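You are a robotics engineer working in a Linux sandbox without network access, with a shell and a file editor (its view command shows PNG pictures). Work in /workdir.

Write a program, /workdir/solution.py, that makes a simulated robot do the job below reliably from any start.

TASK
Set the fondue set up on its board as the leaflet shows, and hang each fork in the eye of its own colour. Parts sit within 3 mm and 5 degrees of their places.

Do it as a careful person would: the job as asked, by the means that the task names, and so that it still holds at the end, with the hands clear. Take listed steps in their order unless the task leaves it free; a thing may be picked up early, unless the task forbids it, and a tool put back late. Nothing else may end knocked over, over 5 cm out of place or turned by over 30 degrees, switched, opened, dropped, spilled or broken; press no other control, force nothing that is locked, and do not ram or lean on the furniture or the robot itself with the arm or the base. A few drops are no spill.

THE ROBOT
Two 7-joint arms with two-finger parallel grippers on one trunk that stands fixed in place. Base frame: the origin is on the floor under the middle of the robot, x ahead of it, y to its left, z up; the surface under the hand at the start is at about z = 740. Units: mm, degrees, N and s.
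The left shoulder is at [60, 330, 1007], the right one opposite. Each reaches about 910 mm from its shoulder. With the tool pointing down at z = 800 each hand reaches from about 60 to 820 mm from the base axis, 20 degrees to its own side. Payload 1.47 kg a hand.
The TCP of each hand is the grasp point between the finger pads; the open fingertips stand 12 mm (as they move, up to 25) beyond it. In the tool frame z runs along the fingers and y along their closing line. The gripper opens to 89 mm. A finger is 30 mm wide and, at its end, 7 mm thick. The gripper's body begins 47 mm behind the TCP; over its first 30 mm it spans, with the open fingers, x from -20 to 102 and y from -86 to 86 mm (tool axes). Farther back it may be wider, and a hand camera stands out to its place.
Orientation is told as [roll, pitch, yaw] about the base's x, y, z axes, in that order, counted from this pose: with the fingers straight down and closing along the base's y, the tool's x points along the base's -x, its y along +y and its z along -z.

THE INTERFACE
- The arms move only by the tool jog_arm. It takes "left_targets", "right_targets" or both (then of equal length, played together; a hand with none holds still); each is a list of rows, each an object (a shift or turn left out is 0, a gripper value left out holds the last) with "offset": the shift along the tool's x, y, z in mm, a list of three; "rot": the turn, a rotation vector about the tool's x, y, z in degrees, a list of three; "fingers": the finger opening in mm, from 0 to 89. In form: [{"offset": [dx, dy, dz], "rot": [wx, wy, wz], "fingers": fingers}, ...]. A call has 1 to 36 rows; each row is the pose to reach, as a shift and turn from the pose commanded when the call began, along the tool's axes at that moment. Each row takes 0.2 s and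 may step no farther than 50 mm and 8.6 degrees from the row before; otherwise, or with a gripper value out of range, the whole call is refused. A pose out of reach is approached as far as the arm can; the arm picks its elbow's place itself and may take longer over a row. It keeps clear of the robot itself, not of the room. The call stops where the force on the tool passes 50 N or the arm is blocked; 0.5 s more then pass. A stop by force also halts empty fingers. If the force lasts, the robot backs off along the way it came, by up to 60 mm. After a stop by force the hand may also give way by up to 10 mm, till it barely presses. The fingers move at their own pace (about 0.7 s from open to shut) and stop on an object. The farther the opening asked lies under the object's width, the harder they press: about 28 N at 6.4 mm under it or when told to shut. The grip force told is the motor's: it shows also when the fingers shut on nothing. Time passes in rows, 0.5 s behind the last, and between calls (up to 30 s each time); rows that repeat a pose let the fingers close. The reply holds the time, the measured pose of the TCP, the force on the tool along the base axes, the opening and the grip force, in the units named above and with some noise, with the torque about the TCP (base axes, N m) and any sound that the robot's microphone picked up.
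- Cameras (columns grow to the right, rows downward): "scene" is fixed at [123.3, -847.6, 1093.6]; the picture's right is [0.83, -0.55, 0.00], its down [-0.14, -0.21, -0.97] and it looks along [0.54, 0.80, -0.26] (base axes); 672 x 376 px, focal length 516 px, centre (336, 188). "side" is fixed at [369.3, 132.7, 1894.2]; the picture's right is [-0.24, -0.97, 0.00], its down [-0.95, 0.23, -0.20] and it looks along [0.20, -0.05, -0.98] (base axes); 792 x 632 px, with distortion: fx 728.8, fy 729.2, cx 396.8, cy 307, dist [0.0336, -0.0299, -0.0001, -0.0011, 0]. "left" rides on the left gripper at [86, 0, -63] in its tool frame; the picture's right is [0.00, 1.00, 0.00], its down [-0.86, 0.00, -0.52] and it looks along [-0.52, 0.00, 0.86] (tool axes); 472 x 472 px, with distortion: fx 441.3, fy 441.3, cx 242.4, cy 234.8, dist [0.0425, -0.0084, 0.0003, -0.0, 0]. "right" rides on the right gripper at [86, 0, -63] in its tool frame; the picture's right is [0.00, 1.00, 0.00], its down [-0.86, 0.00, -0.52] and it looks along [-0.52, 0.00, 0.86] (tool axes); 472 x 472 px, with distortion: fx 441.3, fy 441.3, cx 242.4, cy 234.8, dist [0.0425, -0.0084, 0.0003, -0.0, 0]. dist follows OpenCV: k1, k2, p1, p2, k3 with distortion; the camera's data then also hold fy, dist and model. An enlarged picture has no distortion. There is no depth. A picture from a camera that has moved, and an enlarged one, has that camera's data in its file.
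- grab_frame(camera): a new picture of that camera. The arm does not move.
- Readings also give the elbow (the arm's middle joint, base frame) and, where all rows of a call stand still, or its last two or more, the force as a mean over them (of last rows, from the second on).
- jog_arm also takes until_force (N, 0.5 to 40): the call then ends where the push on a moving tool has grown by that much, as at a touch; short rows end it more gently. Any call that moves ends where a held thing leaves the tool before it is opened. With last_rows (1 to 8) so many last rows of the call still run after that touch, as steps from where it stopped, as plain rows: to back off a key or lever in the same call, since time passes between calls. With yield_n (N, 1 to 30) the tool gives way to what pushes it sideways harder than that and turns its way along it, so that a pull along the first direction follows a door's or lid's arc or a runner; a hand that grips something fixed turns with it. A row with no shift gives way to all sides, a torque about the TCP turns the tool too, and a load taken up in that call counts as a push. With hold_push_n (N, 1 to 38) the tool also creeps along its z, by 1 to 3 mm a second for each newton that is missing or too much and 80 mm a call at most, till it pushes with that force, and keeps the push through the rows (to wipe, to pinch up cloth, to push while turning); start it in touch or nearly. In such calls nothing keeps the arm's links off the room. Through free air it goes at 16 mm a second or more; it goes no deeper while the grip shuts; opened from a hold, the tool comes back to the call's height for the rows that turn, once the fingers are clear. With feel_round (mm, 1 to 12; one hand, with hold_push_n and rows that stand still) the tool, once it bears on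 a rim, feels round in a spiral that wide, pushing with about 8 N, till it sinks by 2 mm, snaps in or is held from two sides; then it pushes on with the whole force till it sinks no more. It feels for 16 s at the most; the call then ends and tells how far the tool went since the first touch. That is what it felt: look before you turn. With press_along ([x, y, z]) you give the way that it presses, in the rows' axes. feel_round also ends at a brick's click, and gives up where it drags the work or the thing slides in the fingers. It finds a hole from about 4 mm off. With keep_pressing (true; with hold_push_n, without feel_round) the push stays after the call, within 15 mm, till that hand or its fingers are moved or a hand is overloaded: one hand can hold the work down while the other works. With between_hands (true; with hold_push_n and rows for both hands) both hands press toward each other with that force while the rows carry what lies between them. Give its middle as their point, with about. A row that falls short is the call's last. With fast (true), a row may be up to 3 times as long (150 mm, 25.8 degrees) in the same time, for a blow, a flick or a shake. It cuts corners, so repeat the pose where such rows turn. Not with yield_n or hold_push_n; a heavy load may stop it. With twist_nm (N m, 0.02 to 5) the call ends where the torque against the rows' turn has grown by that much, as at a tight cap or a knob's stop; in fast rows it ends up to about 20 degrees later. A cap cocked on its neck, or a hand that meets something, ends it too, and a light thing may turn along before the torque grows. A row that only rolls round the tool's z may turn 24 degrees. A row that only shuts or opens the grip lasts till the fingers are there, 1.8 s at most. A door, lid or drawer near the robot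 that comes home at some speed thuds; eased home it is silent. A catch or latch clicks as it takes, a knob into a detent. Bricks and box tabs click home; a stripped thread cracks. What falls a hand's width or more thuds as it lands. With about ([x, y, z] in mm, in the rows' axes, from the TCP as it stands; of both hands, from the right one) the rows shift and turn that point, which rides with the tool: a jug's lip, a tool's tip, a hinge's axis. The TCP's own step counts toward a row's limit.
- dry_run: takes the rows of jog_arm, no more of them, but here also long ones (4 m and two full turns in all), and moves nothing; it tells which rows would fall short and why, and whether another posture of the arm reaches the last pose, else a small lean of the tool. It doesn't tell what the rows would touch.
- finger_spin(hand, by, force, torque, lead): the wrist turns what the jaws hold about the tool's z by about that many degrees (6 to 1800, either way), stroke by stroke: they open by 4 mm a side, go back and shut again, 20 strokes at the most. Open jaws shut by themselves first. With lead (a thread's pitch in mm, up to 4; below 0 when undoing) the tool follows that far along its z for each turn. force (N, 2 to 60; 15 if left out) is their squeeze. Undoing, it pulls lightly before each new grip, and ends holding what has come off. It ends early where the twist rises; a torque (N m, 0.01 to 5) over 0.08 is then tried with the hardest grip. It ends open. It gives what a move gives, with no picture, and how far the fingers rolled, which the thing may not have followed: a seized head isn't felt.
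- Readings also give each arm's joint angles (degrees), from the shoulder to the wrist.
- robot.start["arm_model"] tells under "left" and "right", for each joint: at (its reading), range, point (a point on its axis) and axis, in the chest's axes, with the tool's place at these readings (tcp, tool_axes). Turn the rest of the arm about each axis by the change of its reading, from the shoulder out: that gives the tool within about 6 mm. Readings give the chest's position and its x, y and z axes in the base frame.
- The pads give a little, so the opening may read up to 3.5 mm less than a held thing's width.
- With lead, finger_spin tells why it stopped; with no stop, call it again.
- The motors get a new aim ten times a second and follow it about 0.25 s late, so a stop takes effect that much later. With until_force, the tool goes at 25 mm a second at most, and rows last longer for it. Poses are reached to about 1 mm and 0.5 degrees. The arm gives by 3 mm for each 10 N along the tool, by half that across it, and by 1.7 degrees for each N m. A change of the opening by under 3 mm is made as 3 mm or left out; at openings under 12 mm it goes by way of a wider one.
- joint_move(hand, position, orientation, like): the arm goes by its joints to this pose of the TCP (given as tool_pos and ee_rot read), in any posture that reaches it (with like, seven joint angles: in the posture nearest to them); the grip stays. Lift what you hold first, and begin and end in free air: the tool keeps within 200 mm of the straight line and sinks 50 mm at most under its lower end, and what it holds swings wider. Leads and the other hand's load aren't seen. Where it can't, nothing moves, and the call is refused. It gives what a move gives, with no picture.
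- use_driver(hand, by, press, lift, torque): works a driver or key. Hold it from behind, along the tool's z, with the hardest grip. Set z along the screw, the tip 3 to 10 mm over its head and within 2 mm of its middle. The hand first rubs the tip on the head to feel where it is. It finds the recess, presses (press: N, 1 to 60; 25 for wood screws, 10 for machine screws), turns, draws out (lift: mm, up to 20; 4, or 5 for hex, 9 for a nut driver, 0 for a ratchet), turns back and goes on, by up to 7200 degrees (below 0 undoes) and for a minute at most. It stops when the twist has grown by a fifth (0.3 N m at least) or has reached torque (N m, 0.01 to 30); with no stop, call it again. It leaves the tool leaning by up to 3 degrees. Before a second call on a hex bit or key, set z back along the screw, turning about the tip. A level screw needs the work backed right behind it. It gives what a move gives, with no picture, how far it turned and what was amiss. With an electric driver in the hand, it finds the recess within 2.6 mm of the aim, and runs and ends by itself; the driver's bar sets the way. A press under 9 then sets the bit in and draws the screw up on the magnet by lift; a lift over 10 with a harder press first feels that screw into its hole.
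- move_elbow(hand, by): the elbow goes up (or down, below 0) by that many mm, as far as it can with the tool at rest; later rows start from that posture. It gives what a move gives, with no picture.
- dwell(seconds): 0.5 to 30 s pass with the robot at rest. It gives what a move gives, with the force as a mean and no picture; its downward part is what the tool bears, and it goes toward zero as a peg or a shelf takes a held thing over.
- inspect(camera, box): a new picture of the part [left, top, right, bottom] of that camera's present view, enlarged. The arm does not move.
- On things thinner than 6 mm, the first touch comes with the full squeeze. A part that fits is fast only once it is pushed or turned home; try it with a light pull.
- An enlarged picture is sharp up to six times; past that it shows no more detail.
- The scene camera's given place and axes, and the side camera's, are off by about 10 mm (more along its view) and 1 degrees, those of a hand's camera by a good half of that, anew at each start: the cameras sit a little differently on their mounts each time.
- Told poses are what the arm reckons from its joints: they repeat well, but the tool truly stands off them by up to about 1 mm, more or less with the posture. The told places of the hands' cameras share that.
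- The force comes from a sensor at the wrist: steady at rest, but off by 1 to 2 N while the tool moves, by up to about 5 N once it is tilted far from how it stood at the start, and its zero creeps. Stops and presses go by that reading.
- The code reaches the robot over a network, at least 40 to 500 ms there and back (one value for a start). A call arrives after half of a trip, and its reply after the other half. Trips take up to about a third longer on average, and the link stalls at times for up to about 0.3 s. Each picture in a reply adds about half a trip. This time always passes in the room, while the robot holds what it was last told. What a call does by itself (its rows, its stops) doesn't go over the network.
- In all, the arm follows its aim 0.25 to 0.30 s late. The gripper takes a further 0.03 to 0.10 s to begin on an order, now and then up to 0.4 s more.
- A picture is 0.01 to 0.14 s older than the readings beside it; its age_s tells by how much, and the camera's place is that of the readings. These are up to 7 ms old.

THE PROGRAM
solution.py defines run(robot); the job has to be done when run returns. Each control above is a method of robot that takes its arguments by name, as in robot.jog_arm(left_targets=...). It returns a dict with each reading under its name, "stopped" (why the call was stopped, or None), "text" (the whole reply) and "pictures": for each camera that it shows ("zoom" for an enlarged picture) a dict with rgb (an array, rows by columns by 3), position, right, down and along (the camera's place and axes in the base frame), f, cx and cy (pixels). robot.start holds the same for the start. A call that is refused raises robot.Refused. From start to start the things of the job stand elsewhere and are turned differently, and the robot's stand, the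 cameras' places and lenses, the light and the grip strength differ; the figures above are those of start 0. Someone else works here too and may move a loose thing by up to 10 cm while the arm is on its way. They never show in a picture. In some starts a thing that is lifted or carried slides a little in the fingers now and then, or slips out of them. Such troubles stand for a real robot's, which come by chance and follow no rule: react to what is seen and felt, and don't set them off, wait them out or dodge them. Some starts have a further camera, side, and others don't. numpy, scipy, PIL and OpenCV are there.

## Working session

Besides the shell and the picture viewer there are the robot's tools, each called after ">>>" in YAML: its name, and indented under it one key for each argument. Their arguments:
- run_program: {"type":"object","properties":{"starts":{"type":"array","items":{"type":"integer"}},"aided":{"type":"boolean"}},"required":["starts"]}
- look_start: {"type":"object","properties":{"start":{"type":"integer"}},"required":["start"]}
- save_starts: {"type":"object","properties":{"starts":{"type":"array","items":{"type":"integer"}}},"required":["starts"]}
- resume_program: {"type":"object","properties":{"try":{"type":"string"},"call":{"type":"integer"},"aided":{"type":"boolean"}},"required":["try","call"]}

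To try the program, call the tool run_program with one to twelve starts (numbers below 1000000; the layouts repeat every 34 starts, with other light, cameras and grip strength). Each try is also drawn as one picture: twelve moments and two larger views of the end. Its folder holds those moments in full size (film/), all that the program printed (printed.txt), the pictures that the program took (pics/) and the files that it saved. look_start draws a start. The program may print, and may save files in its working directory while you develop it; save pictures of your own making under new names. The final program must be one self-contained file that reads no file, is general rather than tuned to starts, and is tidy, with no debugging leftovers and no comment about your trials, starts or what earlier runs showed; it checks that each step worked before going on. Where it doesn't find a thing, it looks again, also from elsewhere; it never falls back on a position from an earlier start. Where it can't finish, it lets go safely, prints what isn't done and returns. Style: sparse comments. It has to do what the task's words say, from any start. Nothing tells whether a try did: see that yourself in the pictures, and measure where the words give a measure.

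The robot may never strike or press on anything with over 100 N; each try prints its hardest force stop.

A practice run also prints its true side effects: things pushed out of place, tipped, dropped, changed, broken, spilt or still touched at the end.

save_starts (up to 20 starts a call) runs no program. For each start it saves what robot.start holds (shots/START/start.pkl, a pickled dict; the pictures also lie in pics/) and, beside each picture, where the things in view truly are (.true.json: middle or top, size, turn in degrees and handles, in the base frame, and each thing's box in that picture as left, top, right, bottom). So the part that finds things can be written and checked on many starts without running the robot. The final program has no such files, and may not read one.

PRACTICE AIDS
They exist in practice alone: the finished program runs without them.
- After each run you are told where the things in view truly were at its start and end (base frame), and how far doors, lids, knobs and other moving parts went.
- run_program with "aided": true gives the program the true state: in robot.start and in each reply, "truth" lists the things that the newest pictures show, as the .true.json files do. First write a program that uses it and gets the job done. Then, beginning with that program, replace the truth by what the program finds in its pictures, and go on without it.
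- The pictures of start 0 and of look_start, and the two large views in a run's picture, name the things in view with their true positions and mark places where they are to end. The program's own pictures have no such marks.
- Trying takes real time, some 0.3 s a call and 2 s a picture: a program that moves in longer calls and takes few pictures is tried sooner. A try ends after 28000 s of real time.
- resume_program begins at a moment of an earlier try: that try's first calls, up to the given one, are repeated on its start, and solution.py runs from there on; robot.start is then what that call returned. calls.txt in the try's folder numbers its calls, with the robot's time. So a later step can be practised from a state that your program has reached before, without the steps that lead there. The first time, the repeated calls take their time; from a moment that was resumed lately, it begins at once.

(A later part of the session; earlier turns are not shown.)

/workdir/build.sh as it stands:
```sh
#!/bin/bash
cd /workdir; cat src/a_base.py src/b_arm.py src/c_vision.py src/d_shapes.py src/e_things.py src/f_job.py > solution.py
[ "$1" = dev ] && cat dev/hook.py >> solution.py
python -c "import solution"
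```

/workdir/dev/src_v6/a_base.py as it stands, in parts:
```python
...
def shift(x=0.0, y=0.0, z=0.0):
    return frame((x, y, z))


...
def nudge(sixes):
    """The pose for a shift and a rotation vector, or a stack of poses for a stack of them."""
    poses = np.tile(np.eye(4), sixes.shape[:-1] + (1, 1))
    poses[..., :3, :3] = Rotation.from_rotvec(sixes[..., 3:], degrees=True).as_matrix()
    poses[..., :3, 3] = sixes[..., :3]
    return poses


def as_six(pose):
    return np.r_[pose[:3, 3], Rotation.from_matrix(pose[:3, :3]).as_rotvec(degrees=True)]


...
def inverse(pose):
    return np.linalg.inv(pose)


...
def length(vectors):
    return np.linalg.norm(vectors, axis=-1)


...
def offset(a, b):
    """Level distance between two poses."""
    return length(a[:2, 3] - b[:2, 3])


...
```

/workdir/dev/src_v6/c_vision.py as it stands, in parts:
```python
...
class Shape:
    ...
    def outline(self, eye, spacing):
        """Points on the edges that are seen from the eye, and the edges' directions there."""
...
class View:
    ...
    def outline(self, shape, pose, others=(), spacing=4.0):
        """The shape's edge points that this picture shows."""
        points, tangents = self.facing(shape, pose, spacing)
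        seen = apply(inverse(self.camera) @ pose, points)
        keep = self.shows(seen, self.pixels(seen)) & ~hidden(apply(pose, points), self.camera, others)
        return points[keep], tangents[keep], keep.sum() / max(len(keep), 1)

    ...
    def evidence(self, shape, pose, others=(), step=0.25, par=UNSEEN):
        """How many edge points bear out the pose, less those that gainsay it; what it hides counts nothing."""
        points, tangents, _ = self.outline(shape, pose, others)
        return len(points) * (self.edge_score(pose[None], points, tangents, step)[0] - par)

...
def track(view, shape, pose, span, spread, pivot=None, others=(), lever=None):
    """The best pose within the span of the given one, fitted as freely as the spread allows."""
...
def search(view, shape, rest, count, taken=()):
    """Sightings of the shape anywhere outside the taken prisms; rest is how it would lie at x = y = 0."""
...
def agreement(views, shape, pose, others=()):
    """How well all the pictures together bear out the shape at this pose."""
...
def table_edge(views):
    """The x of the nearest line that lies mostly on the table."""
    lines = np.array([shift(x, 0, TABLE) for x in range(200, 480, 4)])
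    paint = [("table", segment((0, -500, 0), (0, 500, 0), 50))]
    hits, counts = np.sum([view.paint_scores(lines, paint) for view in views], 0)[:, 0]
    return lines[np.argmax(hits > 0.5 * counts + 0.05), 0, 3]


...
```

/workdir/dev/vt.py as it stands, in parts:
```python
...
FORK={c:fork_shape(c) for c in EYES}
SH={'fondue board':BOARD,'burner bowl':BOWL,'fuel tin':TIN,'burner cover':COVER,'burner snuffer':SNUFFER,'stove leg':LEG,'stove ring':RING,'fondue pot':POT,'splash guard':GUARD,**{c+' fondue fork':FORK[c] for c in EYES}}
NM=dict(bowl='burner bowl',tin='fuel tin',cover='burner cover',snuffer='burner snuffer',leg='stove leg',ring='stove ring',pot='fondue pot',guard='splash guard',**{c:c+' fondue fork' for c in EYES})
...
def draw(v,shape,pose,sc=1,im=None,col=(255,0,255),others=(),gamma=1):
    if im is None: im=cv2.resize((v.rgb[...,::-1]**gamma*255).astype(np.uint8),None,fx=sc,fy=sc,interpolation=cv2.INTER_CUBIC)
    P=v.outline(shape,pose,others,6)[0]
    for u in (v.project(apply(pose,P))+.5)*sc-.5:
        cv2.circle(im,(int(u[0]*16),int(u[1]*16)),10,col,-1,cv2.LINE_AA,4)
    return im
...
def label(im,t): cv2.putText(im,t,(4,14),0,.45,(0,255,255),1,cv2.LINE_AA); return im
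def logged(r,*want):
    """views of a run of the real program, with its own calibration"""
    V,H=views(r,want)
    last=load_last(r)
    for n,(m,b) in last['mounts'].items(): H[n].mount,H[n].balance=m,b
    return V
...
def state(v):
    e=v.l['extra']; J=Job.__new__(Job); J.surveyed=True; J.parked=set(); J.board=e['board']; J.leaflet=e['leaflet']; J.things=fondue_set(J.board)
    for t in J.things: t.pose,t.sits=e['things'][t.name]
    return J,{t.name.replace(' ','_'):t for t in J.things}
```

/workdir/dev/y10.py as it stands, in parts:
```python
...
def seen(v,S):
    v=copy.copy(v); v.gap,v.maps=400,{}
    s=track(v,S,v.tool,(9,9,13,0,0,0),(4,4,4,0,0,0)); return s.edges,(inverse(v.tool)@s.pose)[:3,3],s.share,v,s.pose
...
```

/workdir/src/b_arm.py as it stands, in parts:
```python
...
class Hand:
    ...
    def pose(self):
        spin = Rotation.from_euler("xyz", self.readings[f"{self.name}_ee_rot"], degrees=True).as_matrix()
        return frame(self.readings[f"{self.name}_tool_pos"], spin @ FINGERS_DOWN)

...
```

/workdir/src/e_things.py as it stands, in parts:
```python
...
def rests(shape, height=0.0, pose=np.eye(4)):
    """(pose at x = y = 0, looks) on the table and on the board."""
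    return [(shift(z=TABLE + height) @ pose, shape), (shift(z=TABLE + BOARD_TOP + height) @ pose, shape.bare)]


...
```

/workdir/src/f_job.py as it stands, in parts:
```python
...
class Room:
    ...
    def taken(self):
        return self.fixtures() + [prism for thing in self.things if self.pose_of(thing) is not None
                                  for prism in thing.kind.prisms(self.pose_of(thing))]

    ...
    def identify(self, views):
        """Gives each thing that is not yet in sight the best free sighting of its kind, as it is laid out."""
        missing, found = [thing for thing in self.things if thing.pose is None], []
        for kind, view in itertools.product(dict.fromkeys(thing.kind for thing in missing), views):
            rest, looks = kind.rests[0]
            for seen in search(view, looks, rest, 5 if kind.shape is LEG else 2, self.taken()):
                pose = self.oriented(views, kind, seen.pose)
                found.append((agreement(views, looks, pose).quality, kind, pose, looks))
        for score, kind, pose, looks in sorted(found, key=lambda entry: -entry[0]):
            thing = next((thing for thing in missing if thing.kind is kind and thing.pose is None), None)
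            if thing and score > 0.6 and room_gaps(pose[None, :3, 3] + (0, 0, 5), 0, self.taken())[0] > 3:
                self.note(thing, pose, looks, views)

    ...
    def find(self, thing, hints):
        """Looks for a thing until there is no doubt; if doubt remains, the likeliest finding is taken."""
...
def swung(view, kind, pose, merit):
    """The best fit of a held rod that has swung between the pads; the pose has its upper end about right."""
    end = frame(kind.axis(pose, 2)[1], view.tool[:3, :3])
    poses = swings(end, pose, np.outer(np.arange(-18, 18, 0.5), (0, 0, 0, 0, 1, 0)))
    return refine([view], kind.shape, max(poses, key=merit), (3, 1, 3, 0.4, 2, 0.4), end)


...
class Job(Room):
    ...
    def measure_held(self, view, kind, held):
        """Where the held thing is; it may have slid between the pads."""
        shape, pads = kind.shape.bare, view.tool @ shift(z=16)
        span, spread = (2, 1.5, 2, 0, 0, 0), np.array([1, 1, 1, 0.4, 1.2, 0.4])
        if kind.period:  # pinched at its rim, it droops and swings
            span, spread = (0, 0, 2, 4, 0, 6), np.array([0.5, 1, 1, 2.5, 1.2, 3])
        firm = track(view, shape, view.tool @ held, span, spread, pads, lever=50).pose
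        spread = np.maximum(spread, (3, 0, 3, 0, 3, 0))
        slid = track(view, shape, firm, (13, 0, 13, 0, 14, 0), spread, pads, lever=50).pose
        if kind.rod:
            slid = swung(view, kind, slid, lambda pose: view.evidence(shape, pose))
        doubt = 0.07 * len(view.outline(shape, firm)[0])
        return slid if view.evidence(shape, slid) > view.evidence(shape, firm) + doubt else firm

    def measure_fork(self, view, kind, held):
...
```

View /workdir/dev/m.png

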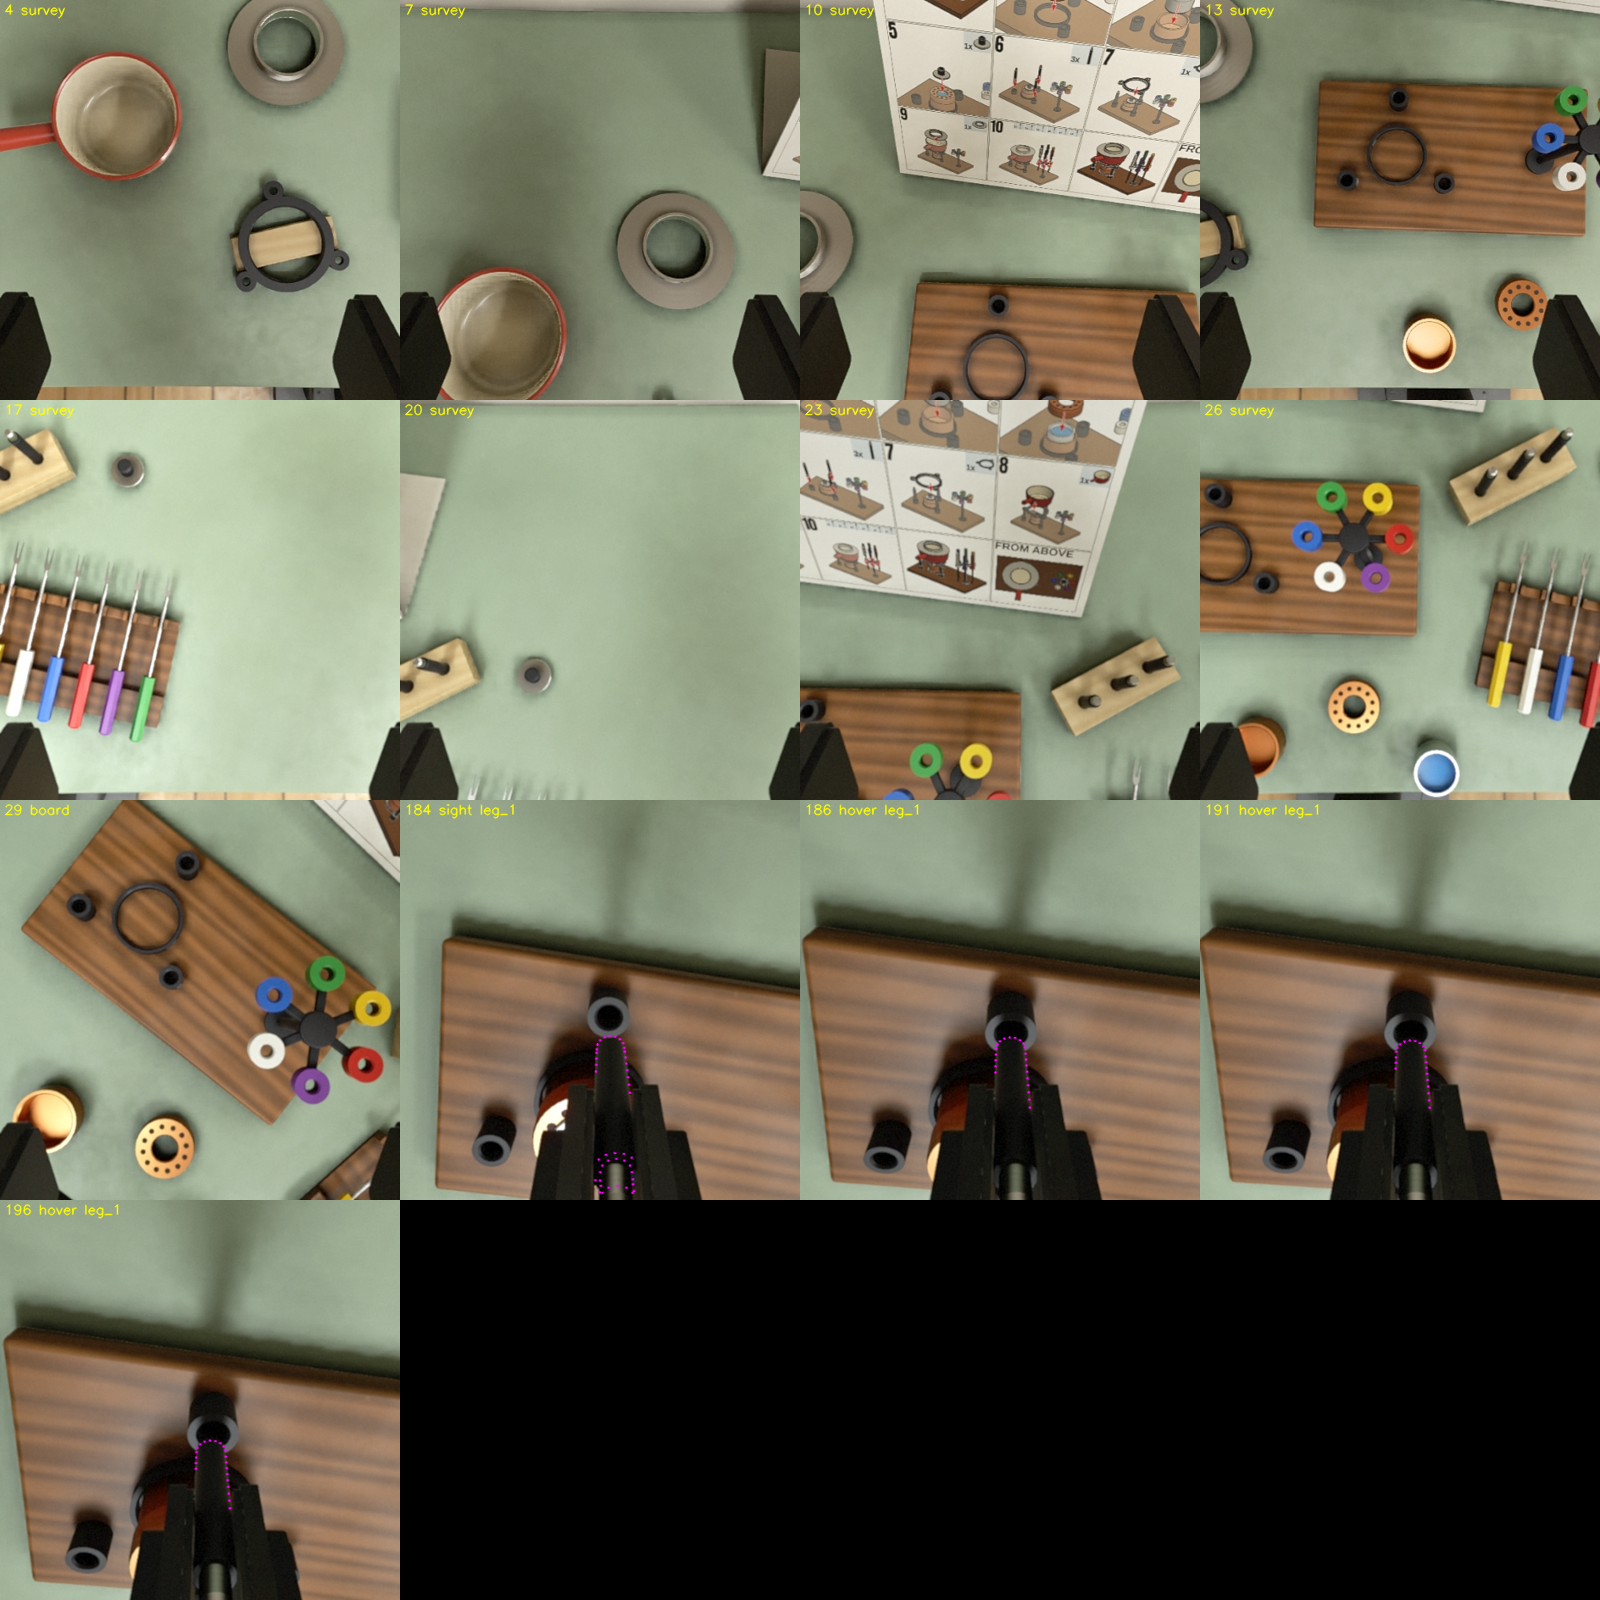

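```bash
cd /workdir/dev; grep -h "missing \['" ../runs/0[23]*/out.txt | cut -c1-150; python - <<'EOF'
import glob,re
for f in sorted(glob.glob('/workdir/runs/0[23]*/out.txt')):
    L=open(f).read().split('\n'); cur=''
    for i,l in enumerate(L):
        m=re.match(r'\[\d+ \d+s\] (\S.*) (left|right) tilt (\d+)',l)
        if m: cur=m.group(1)+' '+m.group(2)[0]+m.group(3)
        if 'SLID' in l and 'pot' not in cur and 'fork' not in cur:
            nxt=next((x for x in L[i:i+6] if 'lower' in x or 'SETBACK' in x),'')
            print(f[14:26],cur,l[:l.index(']')+1],re.sub(r' +',' ',l[l.index('sight')+6:l.index('SLID')]),'->',nxt[nxt.find(']')+3:][:32])
EOF
```

```text
[92 444s] brink [np.float64(324.0), np.float64(324.0)] leaflet [780.8  22.9] missing ['snuffer'] 
[92 447s] brink [np.float64(324.0), np.float64(328.0)] leaflet [786.8  19. ] missing ['snuffer'] 
[92 164s] brink [np.float64(284.0) leaflet [746.8  21.3] missing ['leg 3'] 
023_start68/ stove ring l12 [258 490s] 0.46/0.97 0.45/0.97 0.58/1.00 held moved [ 2.1 3.4 2. -2.3 -2.4 5.5]  ->  lower -0.0 [0.0, 0.2, -1.3]
023_start70/ stove ring l24 [218 488s] 0.55/0.88 0.52/0.85 0.61/1.00 held moved [2.8 3. 0.5 0.2 0.2 4. ]  ->  lower 0.9 [-0.1, 0.3, -1.4]
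023_start71/ stove ring l12 [234 488s] 0.50/0.95 0.50/0.95 0.58/1.00 held moved [ 1.9 2.5 0.1 -0.1 1.1 3.6]  ->  lower 0.6 [0.5, 0.1, -1.4]
023_start72/ stove ring r24 [209 431s] 0.09/0.67 0.18/0.85 0.62/1.00 held moved [-3.7 -7. -5.1 9.7 -5.3 -4.1]  ->  lower hover stove_ring HIGH 17.
023_start72/ stove ring r24 [211 434s] 0.15/0.88 0.27/0.86 0.67/1.00 held moved [ 1.1 1.2 6.3 -4.7 0.9 -0. ]  ->  lower hover stove_ring HIGH 17.
023_start72/ stove ring r24 [216 441s] 0.35/0.86 0.43/0.87 0.79/1.00 held moved [ 0.6 -0.4 -4.5 0.4 0.2 -1.4]  ->  lower 4.6 [0.3, 0.8, -0.4]
025_start83/ stove ring l24 [208 386s] 0.60/0.94 0.60/0.94 0.65/1.00 held moved [0.9 3.4 0.7 0.3 0.2 3.7]  ->  lower 0.8 [0.6, 0.2, -1.8]
027_start87/ stove ring l24 [242 494s] 0.57/0.86 0.57/0.86 0.51/1.00 held moved [2.7 3.9 1. 0.4 0.4 4.6]  ->  lower 1.4 [0.8, 0.2, -1.0]
027_start90/ stove ring r24 [212 412s] 0.53/0.96 0.52/0.96 0.67/1.00 held moved [-3. -3.1 0.2 0.5 0.8 -4.5]  ->  lower 0.9 [-0.6, -0.4, -1.2]
028_start81/ stove ring l12 [234 490s] 0.52/0.90 0.52/0.91 0.52/1.00 held moved [ 2.3 3.1 1.5 -0.2 0.4 4.2]  ->  lower 1.6 [-0.4, 0.4, -1.4]
030_start102 stove ring l12 [257 488s] 0.52/0.88 0.52/0.88 0.53/1.00 held moved [ 1.5 2.1 -0.7 0.2 1.8 2.7]  ->  lower 0.4 [0.2, -0.7, -1.1]
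030_start103 leg 1 r12 [184 323s] 0.36/0.97 0.59/1.00 0.62/1.00 held moved [ 3.7 -0.8 7.7 -3.2 -11.7 0.1]  ->  lower hover leg_1 HIGH 24.3 [1.
```

```bash
cd /workdir/dev; cat > a2.py <<'EOF'
from vt import *
V={v.l['call']:v for v in logged('../runs/030_start103','sight','hover')}
ims=[]
def cr(v,shape,pose,t):
    im=draw(v,shape,pose,3,gamma=.5) if pose is not None else cv2.resize((v.rgb[...,::-1]**.5*255).astype(np.uint8),None,fx=3,fy=3,interpolation=cv2.INTER_CUBIC)
    return label(im[750:,620:900].copy(),t)
for c in (184,412):
    v=V[c]; J,T=state(v); t=T[v.tag.split()[1]]; held=v.l['extra']['held']; kind=t.kind
    shape,pads=kind.shape.bare,v.tool@shift(z=16); span, spread = (2, 1.5, 2, 0, 0, 0), np.array([1, 1, 1, 0.4, 1.2, 0.4])
    firm=track(v,shape,v.tool@held,span,spread,pads,lever=50).pose; res=J.measure_held(v,kind,held)
    for n,p in (('none',None),('held',v.tool@held),('firm',firm),('res',res)):
        if p is not None: print(c,n,as_six(inverse(held)@inverse(v.tool)@p),len(v.outline(shape,p)[0]),'%.1f %.1f'%(v.evidence(shape,p),v.evidence(shape,p,par=.1)))
        if c==184 or n in('none','res'): ims.append(cr(v,shape,p,'%d %s'%(c,n)))
cv2.imwrite('m.png',np.hstack(ims))
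EOF
OMP_NUM_THREADS=1 python a2.py
```

```text
184 held [-0.  0. -0.  0. -0. -0.] 65 -3.0 10.0
184 firm [ 0.19  0.18  1.71 -0.05 -0.06 -0.  ] 62 3.5 15.9
184 res [  3.71  -0.82   7.66  -3.22 -11.71   0.06] 34 10.2 17.0
412 held [ 0.  0.  0. -0. -0.  0.] 68 11.7 25.3
412 firm [-0.55  0.24  0.19 -0.09 -0.23 -0.  ] 64 20.2 33.0
412 res [-0.55  0.24  0.19 -0.09 -0.23 -0.  ] 64 20.2 33.0
```

View /workdir/dev/m.png

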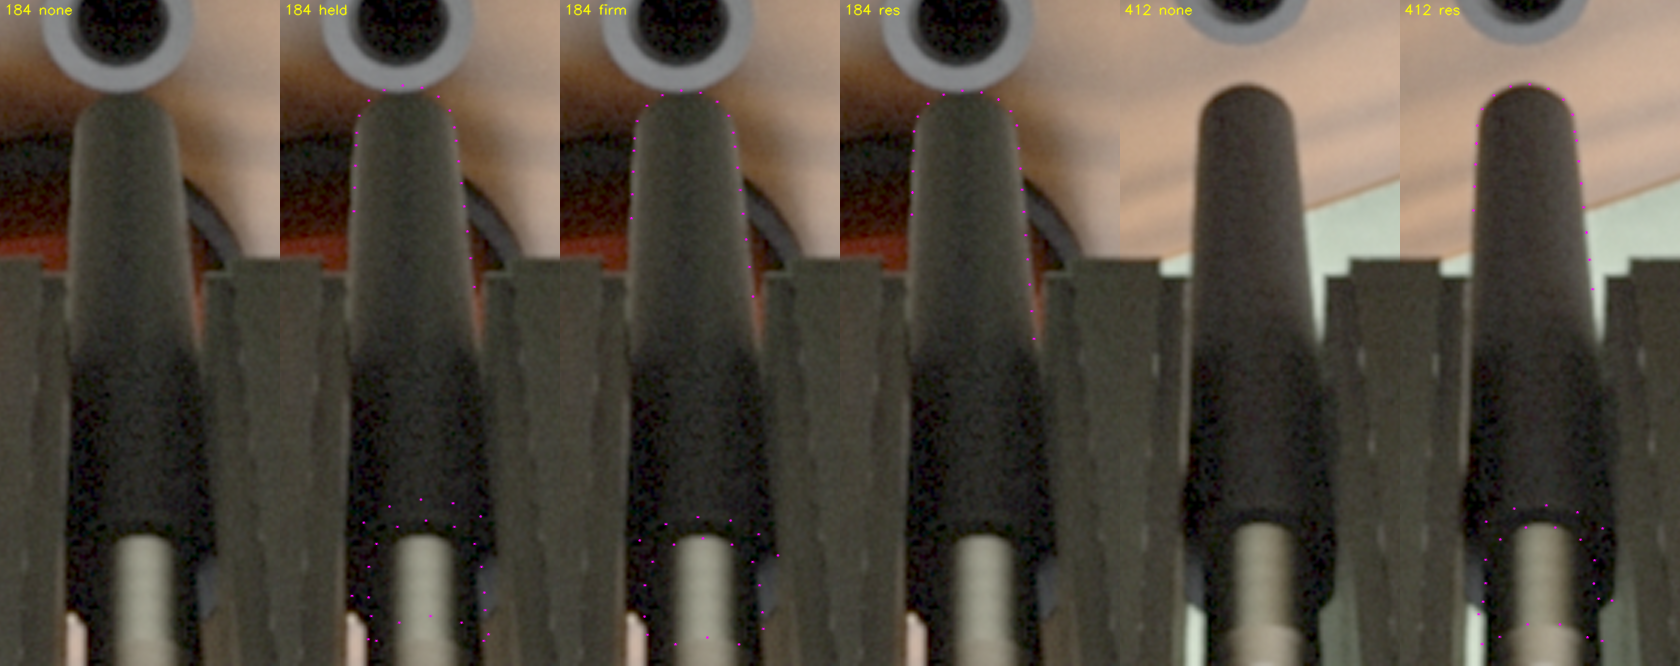

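```bash
cd /workdir/dev; cat > a3.py <<'EOF'
from vt import *
import glob
def both(view,kind,held):
    shape, pads = kind.shape.bare, view.tool @ shift(z=16)
    span, spread = (2, 1.5, 2, 0, 0, 0), np.array([1, 1, 1, 0.4, 1.2, 0.4])
    if kind.period: span, spread = (0, 0, 2, 4, 0, 6), np.array([0.5, 1, 1, 2.5, 1.2, 3])
    firm = track(view, shape, view.tool @ held, span, spread, pads, lever=50).pose
    spread = np.maximum(spread, (3, 0, 3, 0, 3, 0))
    slid0 = track(view, shape, firm, (13, 0, 13, 0, 14, 0), spread, pads, lever=50).pose
    out=[]
    for par in (.3,.1):
        slid=swung(view, kind, slid0, lambda pose: view.evidence(shape, pose,par=par)) if kind.rod else slid0
        doubt = 0.07 * len(view.outline(shape, firm)[0])
        out.append(slid if view.evidence(shape, slid,par=par) > view.evidence(shape, firm,par=par) + doubt else firm)
    return firm,out
rng=np.random.default_rng(0); E={}
for r in sorted(glob.glob(sys.argv[1])):
    for v in logged(r,'sight'):
        if 'fork' in v.tag or 'pot' in v.tag: continue
        J,T=state(v); t=T[v.tag.split()[1]]; held=v.l['extra']['held']; k=t.kind
        firm,o=both(v,k,held); e0=[length((inverse(firm)@p)[:2,3]) for p in o]
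        a=rng.uniform(0,6.28); d=rng.uniform(3,8); pads=shift(z=16)
        h2=pads@nudge(np.array([d*np.cos(a),0,d*np.sin(a),0,rng.uniform(-8,8),0]))@inverse(pads)@inverse(v.tool)@firm
        e1=[length((inverse(firm)@p)[:2,3]) for p in both(v,k,h2)[1]]
        E.setdefault(t.name.split()[0] if 'leg' in t.name else t.name,[]).append(e0+e1)
for n,e in E.items(): e=np.array(e); print(n,len(e),'bad(>1.5) unslid old/new, slid old/new',(e>1.5).sum(0))
EOF
cat > a4.py <<'EOF'
from vt import *
V=logged('../runs/030_start103','survey'); J,T=state(logged('../runs/030_start103','look')[0]); J.brink=284
for t in J.things:
    if 'leg' in t.name: print(t.name,t.pose is not None and t.pose[:3,3]); t.pose=None
k=T['leg_1'].kind; rest,looks=k.rests[0]; V=V[:8]
for v in V:
    for s in search(v,looks,rest,5,J.taken()):
        a=agreement(V,looks,s.pose); print(v.l['call'],s.pose[:2,3],'%.2f %.2f | %.2f %.2f %.2f q %.2f'%(s.edges,s.paint,a.edges,a.paint,a.share,a.quality))
EOF
export OMP_NUM_THREADS=1; python a3.py '../runs/0[23][890]_*' > a3.txt 2>&1 & python a4.py; wait; cat a3.txt
```

```text
leg 1 [ 621.11 -180.    745.  ]
leg 2 [ 639.76 -215.51  745.  ]
leg 3 False
4 [517.22 557.99] 0.18 0.52 | 0.19 0.53 1.00 q 0.36
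4 [670.49 416.78] 0.18 0.48 | 0.08 0.44 2.00 q 0.26
4 [590.14 616.5 ] 0.10 0.48 | 0.11 0.48 1.00 q 0.30
4 [288.95 324.3 ] 0.42 0.50 | 0.00 0.00 0.00 q 0.00
4 [512.95 540.04] 0.12 0.50 | 0.13 0.50 1.00 q 0.31
7 [891.53 232.77] 0.13 0.67 | 0.08 0.53 2.00 q 0.31
7 [787.97 234.27] 0.16 0.64 | 0.11 0.56 2.00 q 0.33
7 [637.88 584.98] 0.01 0.64 | -0.07 0.57 1.79 q 0.25
7 [870.94 236.22] 0.08 0.64 | 0.02 0.54 2.00 q 0.28
7 [651.36 571.21] 0.02 0.65 | -0.06 0.57 2.00 q 0.26
10 [633.92 -31.48] 0.14 0.63 | 0.03 0.49 3.88 q 0.26
10 [708.9  272.48] 0.09 0.66 | 0.07 0.48 2.62 q 0.27
10 [636.62 173.96] 0.21 0.50 | 0.06 0.47 2.00 q 0.26
10 [635.43  61.41] -0.05 0.67 | 0.04 0.50 4.00 q 0.27
10 [734.19 296.19] 0.13 0.58 | 0.08 0.49 2.00 q 0.28
13 [413.66 -23.6 ] 0.26 0.65 | 0.23 0.52 2.00 q 0.38
13 [367.56  88.33] 0.11 0.69 | 0.11 0.69 1.00 q 0.40
13 [375.55  70.04] -0.01 0.72 | -0.03 0.68 1.00 q 0.33
13 [389.5   -0.15] 0.29 0.48 | 0.14 0.44 2.00 q 0.29
13 [408.44  -8.17] 0.06 0.57 | 0.03 0.49 2.00 q 0.26
17 [ 652.31 -252.63] 0.71 0.89 | 0.21 0.81 4.00 q 0.51
17 [ 406.96 -365.66] 0.37 0.70 | 0.39 0.70 1.00 q 0.55
17 [ 400.93 -392.52] 0.27 0.65 | 0.31 0.65 1.00 q 0.48
17 [ 426.26 -295.44] 0.07 0.66 | 0.07 0.58 1.00 q 0.32
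17 [ 418.5  -324.82] 0.07 0.65 | 0.08 0.65 1.00 q 0.37
20 [ 653.36 -255.12] 0.70 0.95 | 0.17 0.81 4.00 q 0.49
20 [ 634.91 -220.76] 0.94 0.90 | -0.08 0.74 2.00 q 0.33
20 [ 671.24 -250.72] 0.08 0.55 | 0.07 0.47 4.00 q 0.27
20 [ 670.96 -286.89] 0.17 0.61 | 0.09 0.48 2.89 q 0.29
20 [ 654.76 -295.62] 0.12 0.62 | 0.19 0.50 2.00 q 0.35
23 [ 638.87 -218.13] 0.70 0.97 | 0.49 0.91 2.00 q 0.70
23 [ 620.26 -182.56] 0.72 0.98 | 0.50 0.94 2.00 q 0.72
23 [ 657.47 -253.85] 0.62 0.94 | 0.18 0.82 4.00 q 0.50
23 [ 683.72 -235.71] 0.18 0.80 | 0.07 0.54 3.07 q 0.30
23 [ 639.22 -153.61] 0.21 0.59 | 0.11 0.68 2.00 q 0.40
26 [ 639.76 -215.51] 0.69 0.92 | 0.54 0.93 2.00 q 0.73
26 [ 621.11 -180.  ] 0.70 0.93 | 0.58 0.94 2.00 q 0.76
26 [ 658.57 -251.37] 0.68 0.93 | 0.21 0.82 4.00 q 0.51
26 [ 609.8  -144.06] 0.24 0.74 | 0.15 0.53 2.00 q 0.34
26 [ 439.2  -220.46] 0.12 0.71 | 0.09 0.70 1.00 q 0.40
burner bowl 18 bad(>1.5) unslid old/new, slid old/new [0 0 6 6]
fuel tin 18 bad(>1.5) unslid old/new, slid old/new [0 0 1 1]
burner cover 18 bad(>1.5) unslid old/new, slid old/new [0 0 3 3]
snuffer 18 bad(>1.5) unslid old/new, slid old/new [0 0 8 8]
leg 55 bad(>1.5) unslid old/new, slid old/new [ 1  0 14 14]
stove ring 18 bad(>1.5) unslid old/new, slid old/new [0 0 6 5]
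splash guard 18 bad(>1.5) unslid old/new, slid old/new [0 0 3 2]
```

```bash
cd /workdir/dev; python - <<'EOF'
import glob,re,numpy as np
for f in sorted(glob.glob('/workdir/runs/0[23]*/out.txt')):
    if f<'/workdir/runs/024': continue
    L=open(f).read().split('\n'); cur=''; mv=[]
    for i,l in enumerate(L):
        m=re.match(r'\[\d+ \d+s\] (\S.*) (left|right) tilt (\d+)',l)
        if m: cur=m.group(1)+' '+m.group(2)[0]+m.group(3); mv=[]
        m=re.search(r'held moved \[([^\]]*)\]',l)
        if m: mv.append(np.array(m.group(1).split(),float))
        m=re.search(r'  lower (?:.*HIGH )?(-?[\d.]+) \[',l)
        if m and 'pot' not in cur and 'ring' not in cur:
            h=float(m.group(1)); tot=np.sum(mv,0)
            if not -1.6<h<2.6 or np.linalg.norm(tot)>3.2: print(f[14:26],cur,l[:l.index(' ')],'lower',h,'moved',tot.round(1))
EOF
```

```text
024_start75/ purple fork r26 [513 lower -1.6 moved [-0.4 -0.1 -1.4 -0.3  0.   0. ]
025_start79/ white fork r30 [406 lower -0.4 moved [-1.7  0.  -0.4  0.   3.8  0.1]
025_start80/ purple fork r26 [758 lower -0.4 moved [1.7 0.  2.6 0.  1.9 0.1]
025_start82/ yellow fork l30 [330 lower -1.7 moved [ 0.4  0.1 -0.1 -0.3  0.1 -0.1]
028_start92/ green fork r26 [295 lower -1.7 moved [ 0.  -0.1 -0.3 -0.2 -0.1 -0.1]
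030_start101 leg 2 r24 [175 lower 14.1 moved [ 0.9  0.4 -1.1  0.  -0.4  0. ]
030_start103 leg 1 r12 [188 lower 24.3 moved [  2.5  -0.5   8.1  -3.2 -11.7   0.1]
030_start103 leg 1 r12 [193 lower 24.7 moved [  2.7  -0.6   8.4  -3.2 -11.8   0.1]
030_start103 leg 1 r12 [198 lower 25.0 moved [  2.7  -0.5   8.4  -3.2 -11.8   0.1]
030_start103 red fork r34 [597 lower -1.8 moved [-0.9  0.  -1.9  0.4  0.   0.1]
030_start103 purple fork r30 [689 lower -2.3 moved [-0.7  0.2 -2.5  0.   0.  -0.1]
030_start104 green fork r22 [362 lower -0.4 moved [-0.6 -0.1 -0.5 -0.1  3.5  0.1]
030_start104 yellow fork r30 [400 lower 0.3 moved [-0.9 -0.1 -0.1 -0.3  3.3 -0.2]
```

```bash
cd /workdir && python - <<'EOF'
def sub(p,a,b):
    s=open(p).read(); assert s.count(a)==1,(p,a); open(p,'w').write(s.replace(a,b))
sub('src/f_job.py',"""        if kind.rod:
            slid = swung(view, kind, slid, lambda pose: view.evidence(shape, pose))
        doubt = 0.07 * len(view.outline(shape, firm)[0])
        return slid if view.evidence(shape, slid) > view.evidence(shape, firm) + doubt else firm
""","""        merit, doubt = partial(view.evidence, shape, par=0.1), 0.07 * len(view.outline(shape, firm)[0])
        if kind.rod:
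            slid = swung(view, kind, slid, merit)
        return slid if merit(slid) > merit(firm) + doubt else firm
""")
sub('src/f_job.py',"found.append((agreement(views, looks, pose).quality, kind, pose, looks))",
 "found.append((0.6 * agreement(views, looks, pose).quality + 0.4 * seen.quality, kind, pose, looks))")
EOF
cd dev; cat > a5.py <<'EOF'
# identify on logged surveys
from vt import *
import glob
TN={'snuffer':'burner snuffer','pot':'fondue pot'}
for r in sorted(glob.glob(sys.argv[1]))[int(sys.argv[2])::2]:
    V=logged(r,'survey')[:8]; J,T=state(logged(r,'look')[0]); J.surveyed=False
    J.brink=table_edge(V); old={t.name:t.pose for t in J.things}
    for t in J.things: t.pose=None
    J.identify(V); out=[]
    for t in J.things:
        if t.pose is None: out.append(t.name+' MISSING'); continue
        d=min([offset(t.pose,p) for n,p in old.items() if p is not None and T[n.replace(' ','_')].kind is t.kind]+[999])
        if d>7: out.append('%s %.0f %s'%(t.name,d,t.pose[:2,3].round()))
    print(r[-12:],out,flush=True)
EOF
export OMP_NUM_THREADS=1; timeout 570 python a5.py '../runs/0[23][7890]_*' 0 > a5a.txt 2>&1 & timeout 570 python a5.py '../runs/0[23][7890]_*' 1 > a5b.txt 2>&1; wait; cat a5a.txt a5b.txt | grep -v '\[\]$'; cat a5a.txt a5b.txt | wc -l
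```

```text
/020_start58 ['burner bowl MISSING', 'fuel tin MISSING', 'burner cover MISSING', 'snuffer MISSING']
030_start103 ['leg 3 41 [ 659. -251.]']
25
```

```bash
cd /workdir && ./build.sh dev
```

```text
(no output)
```

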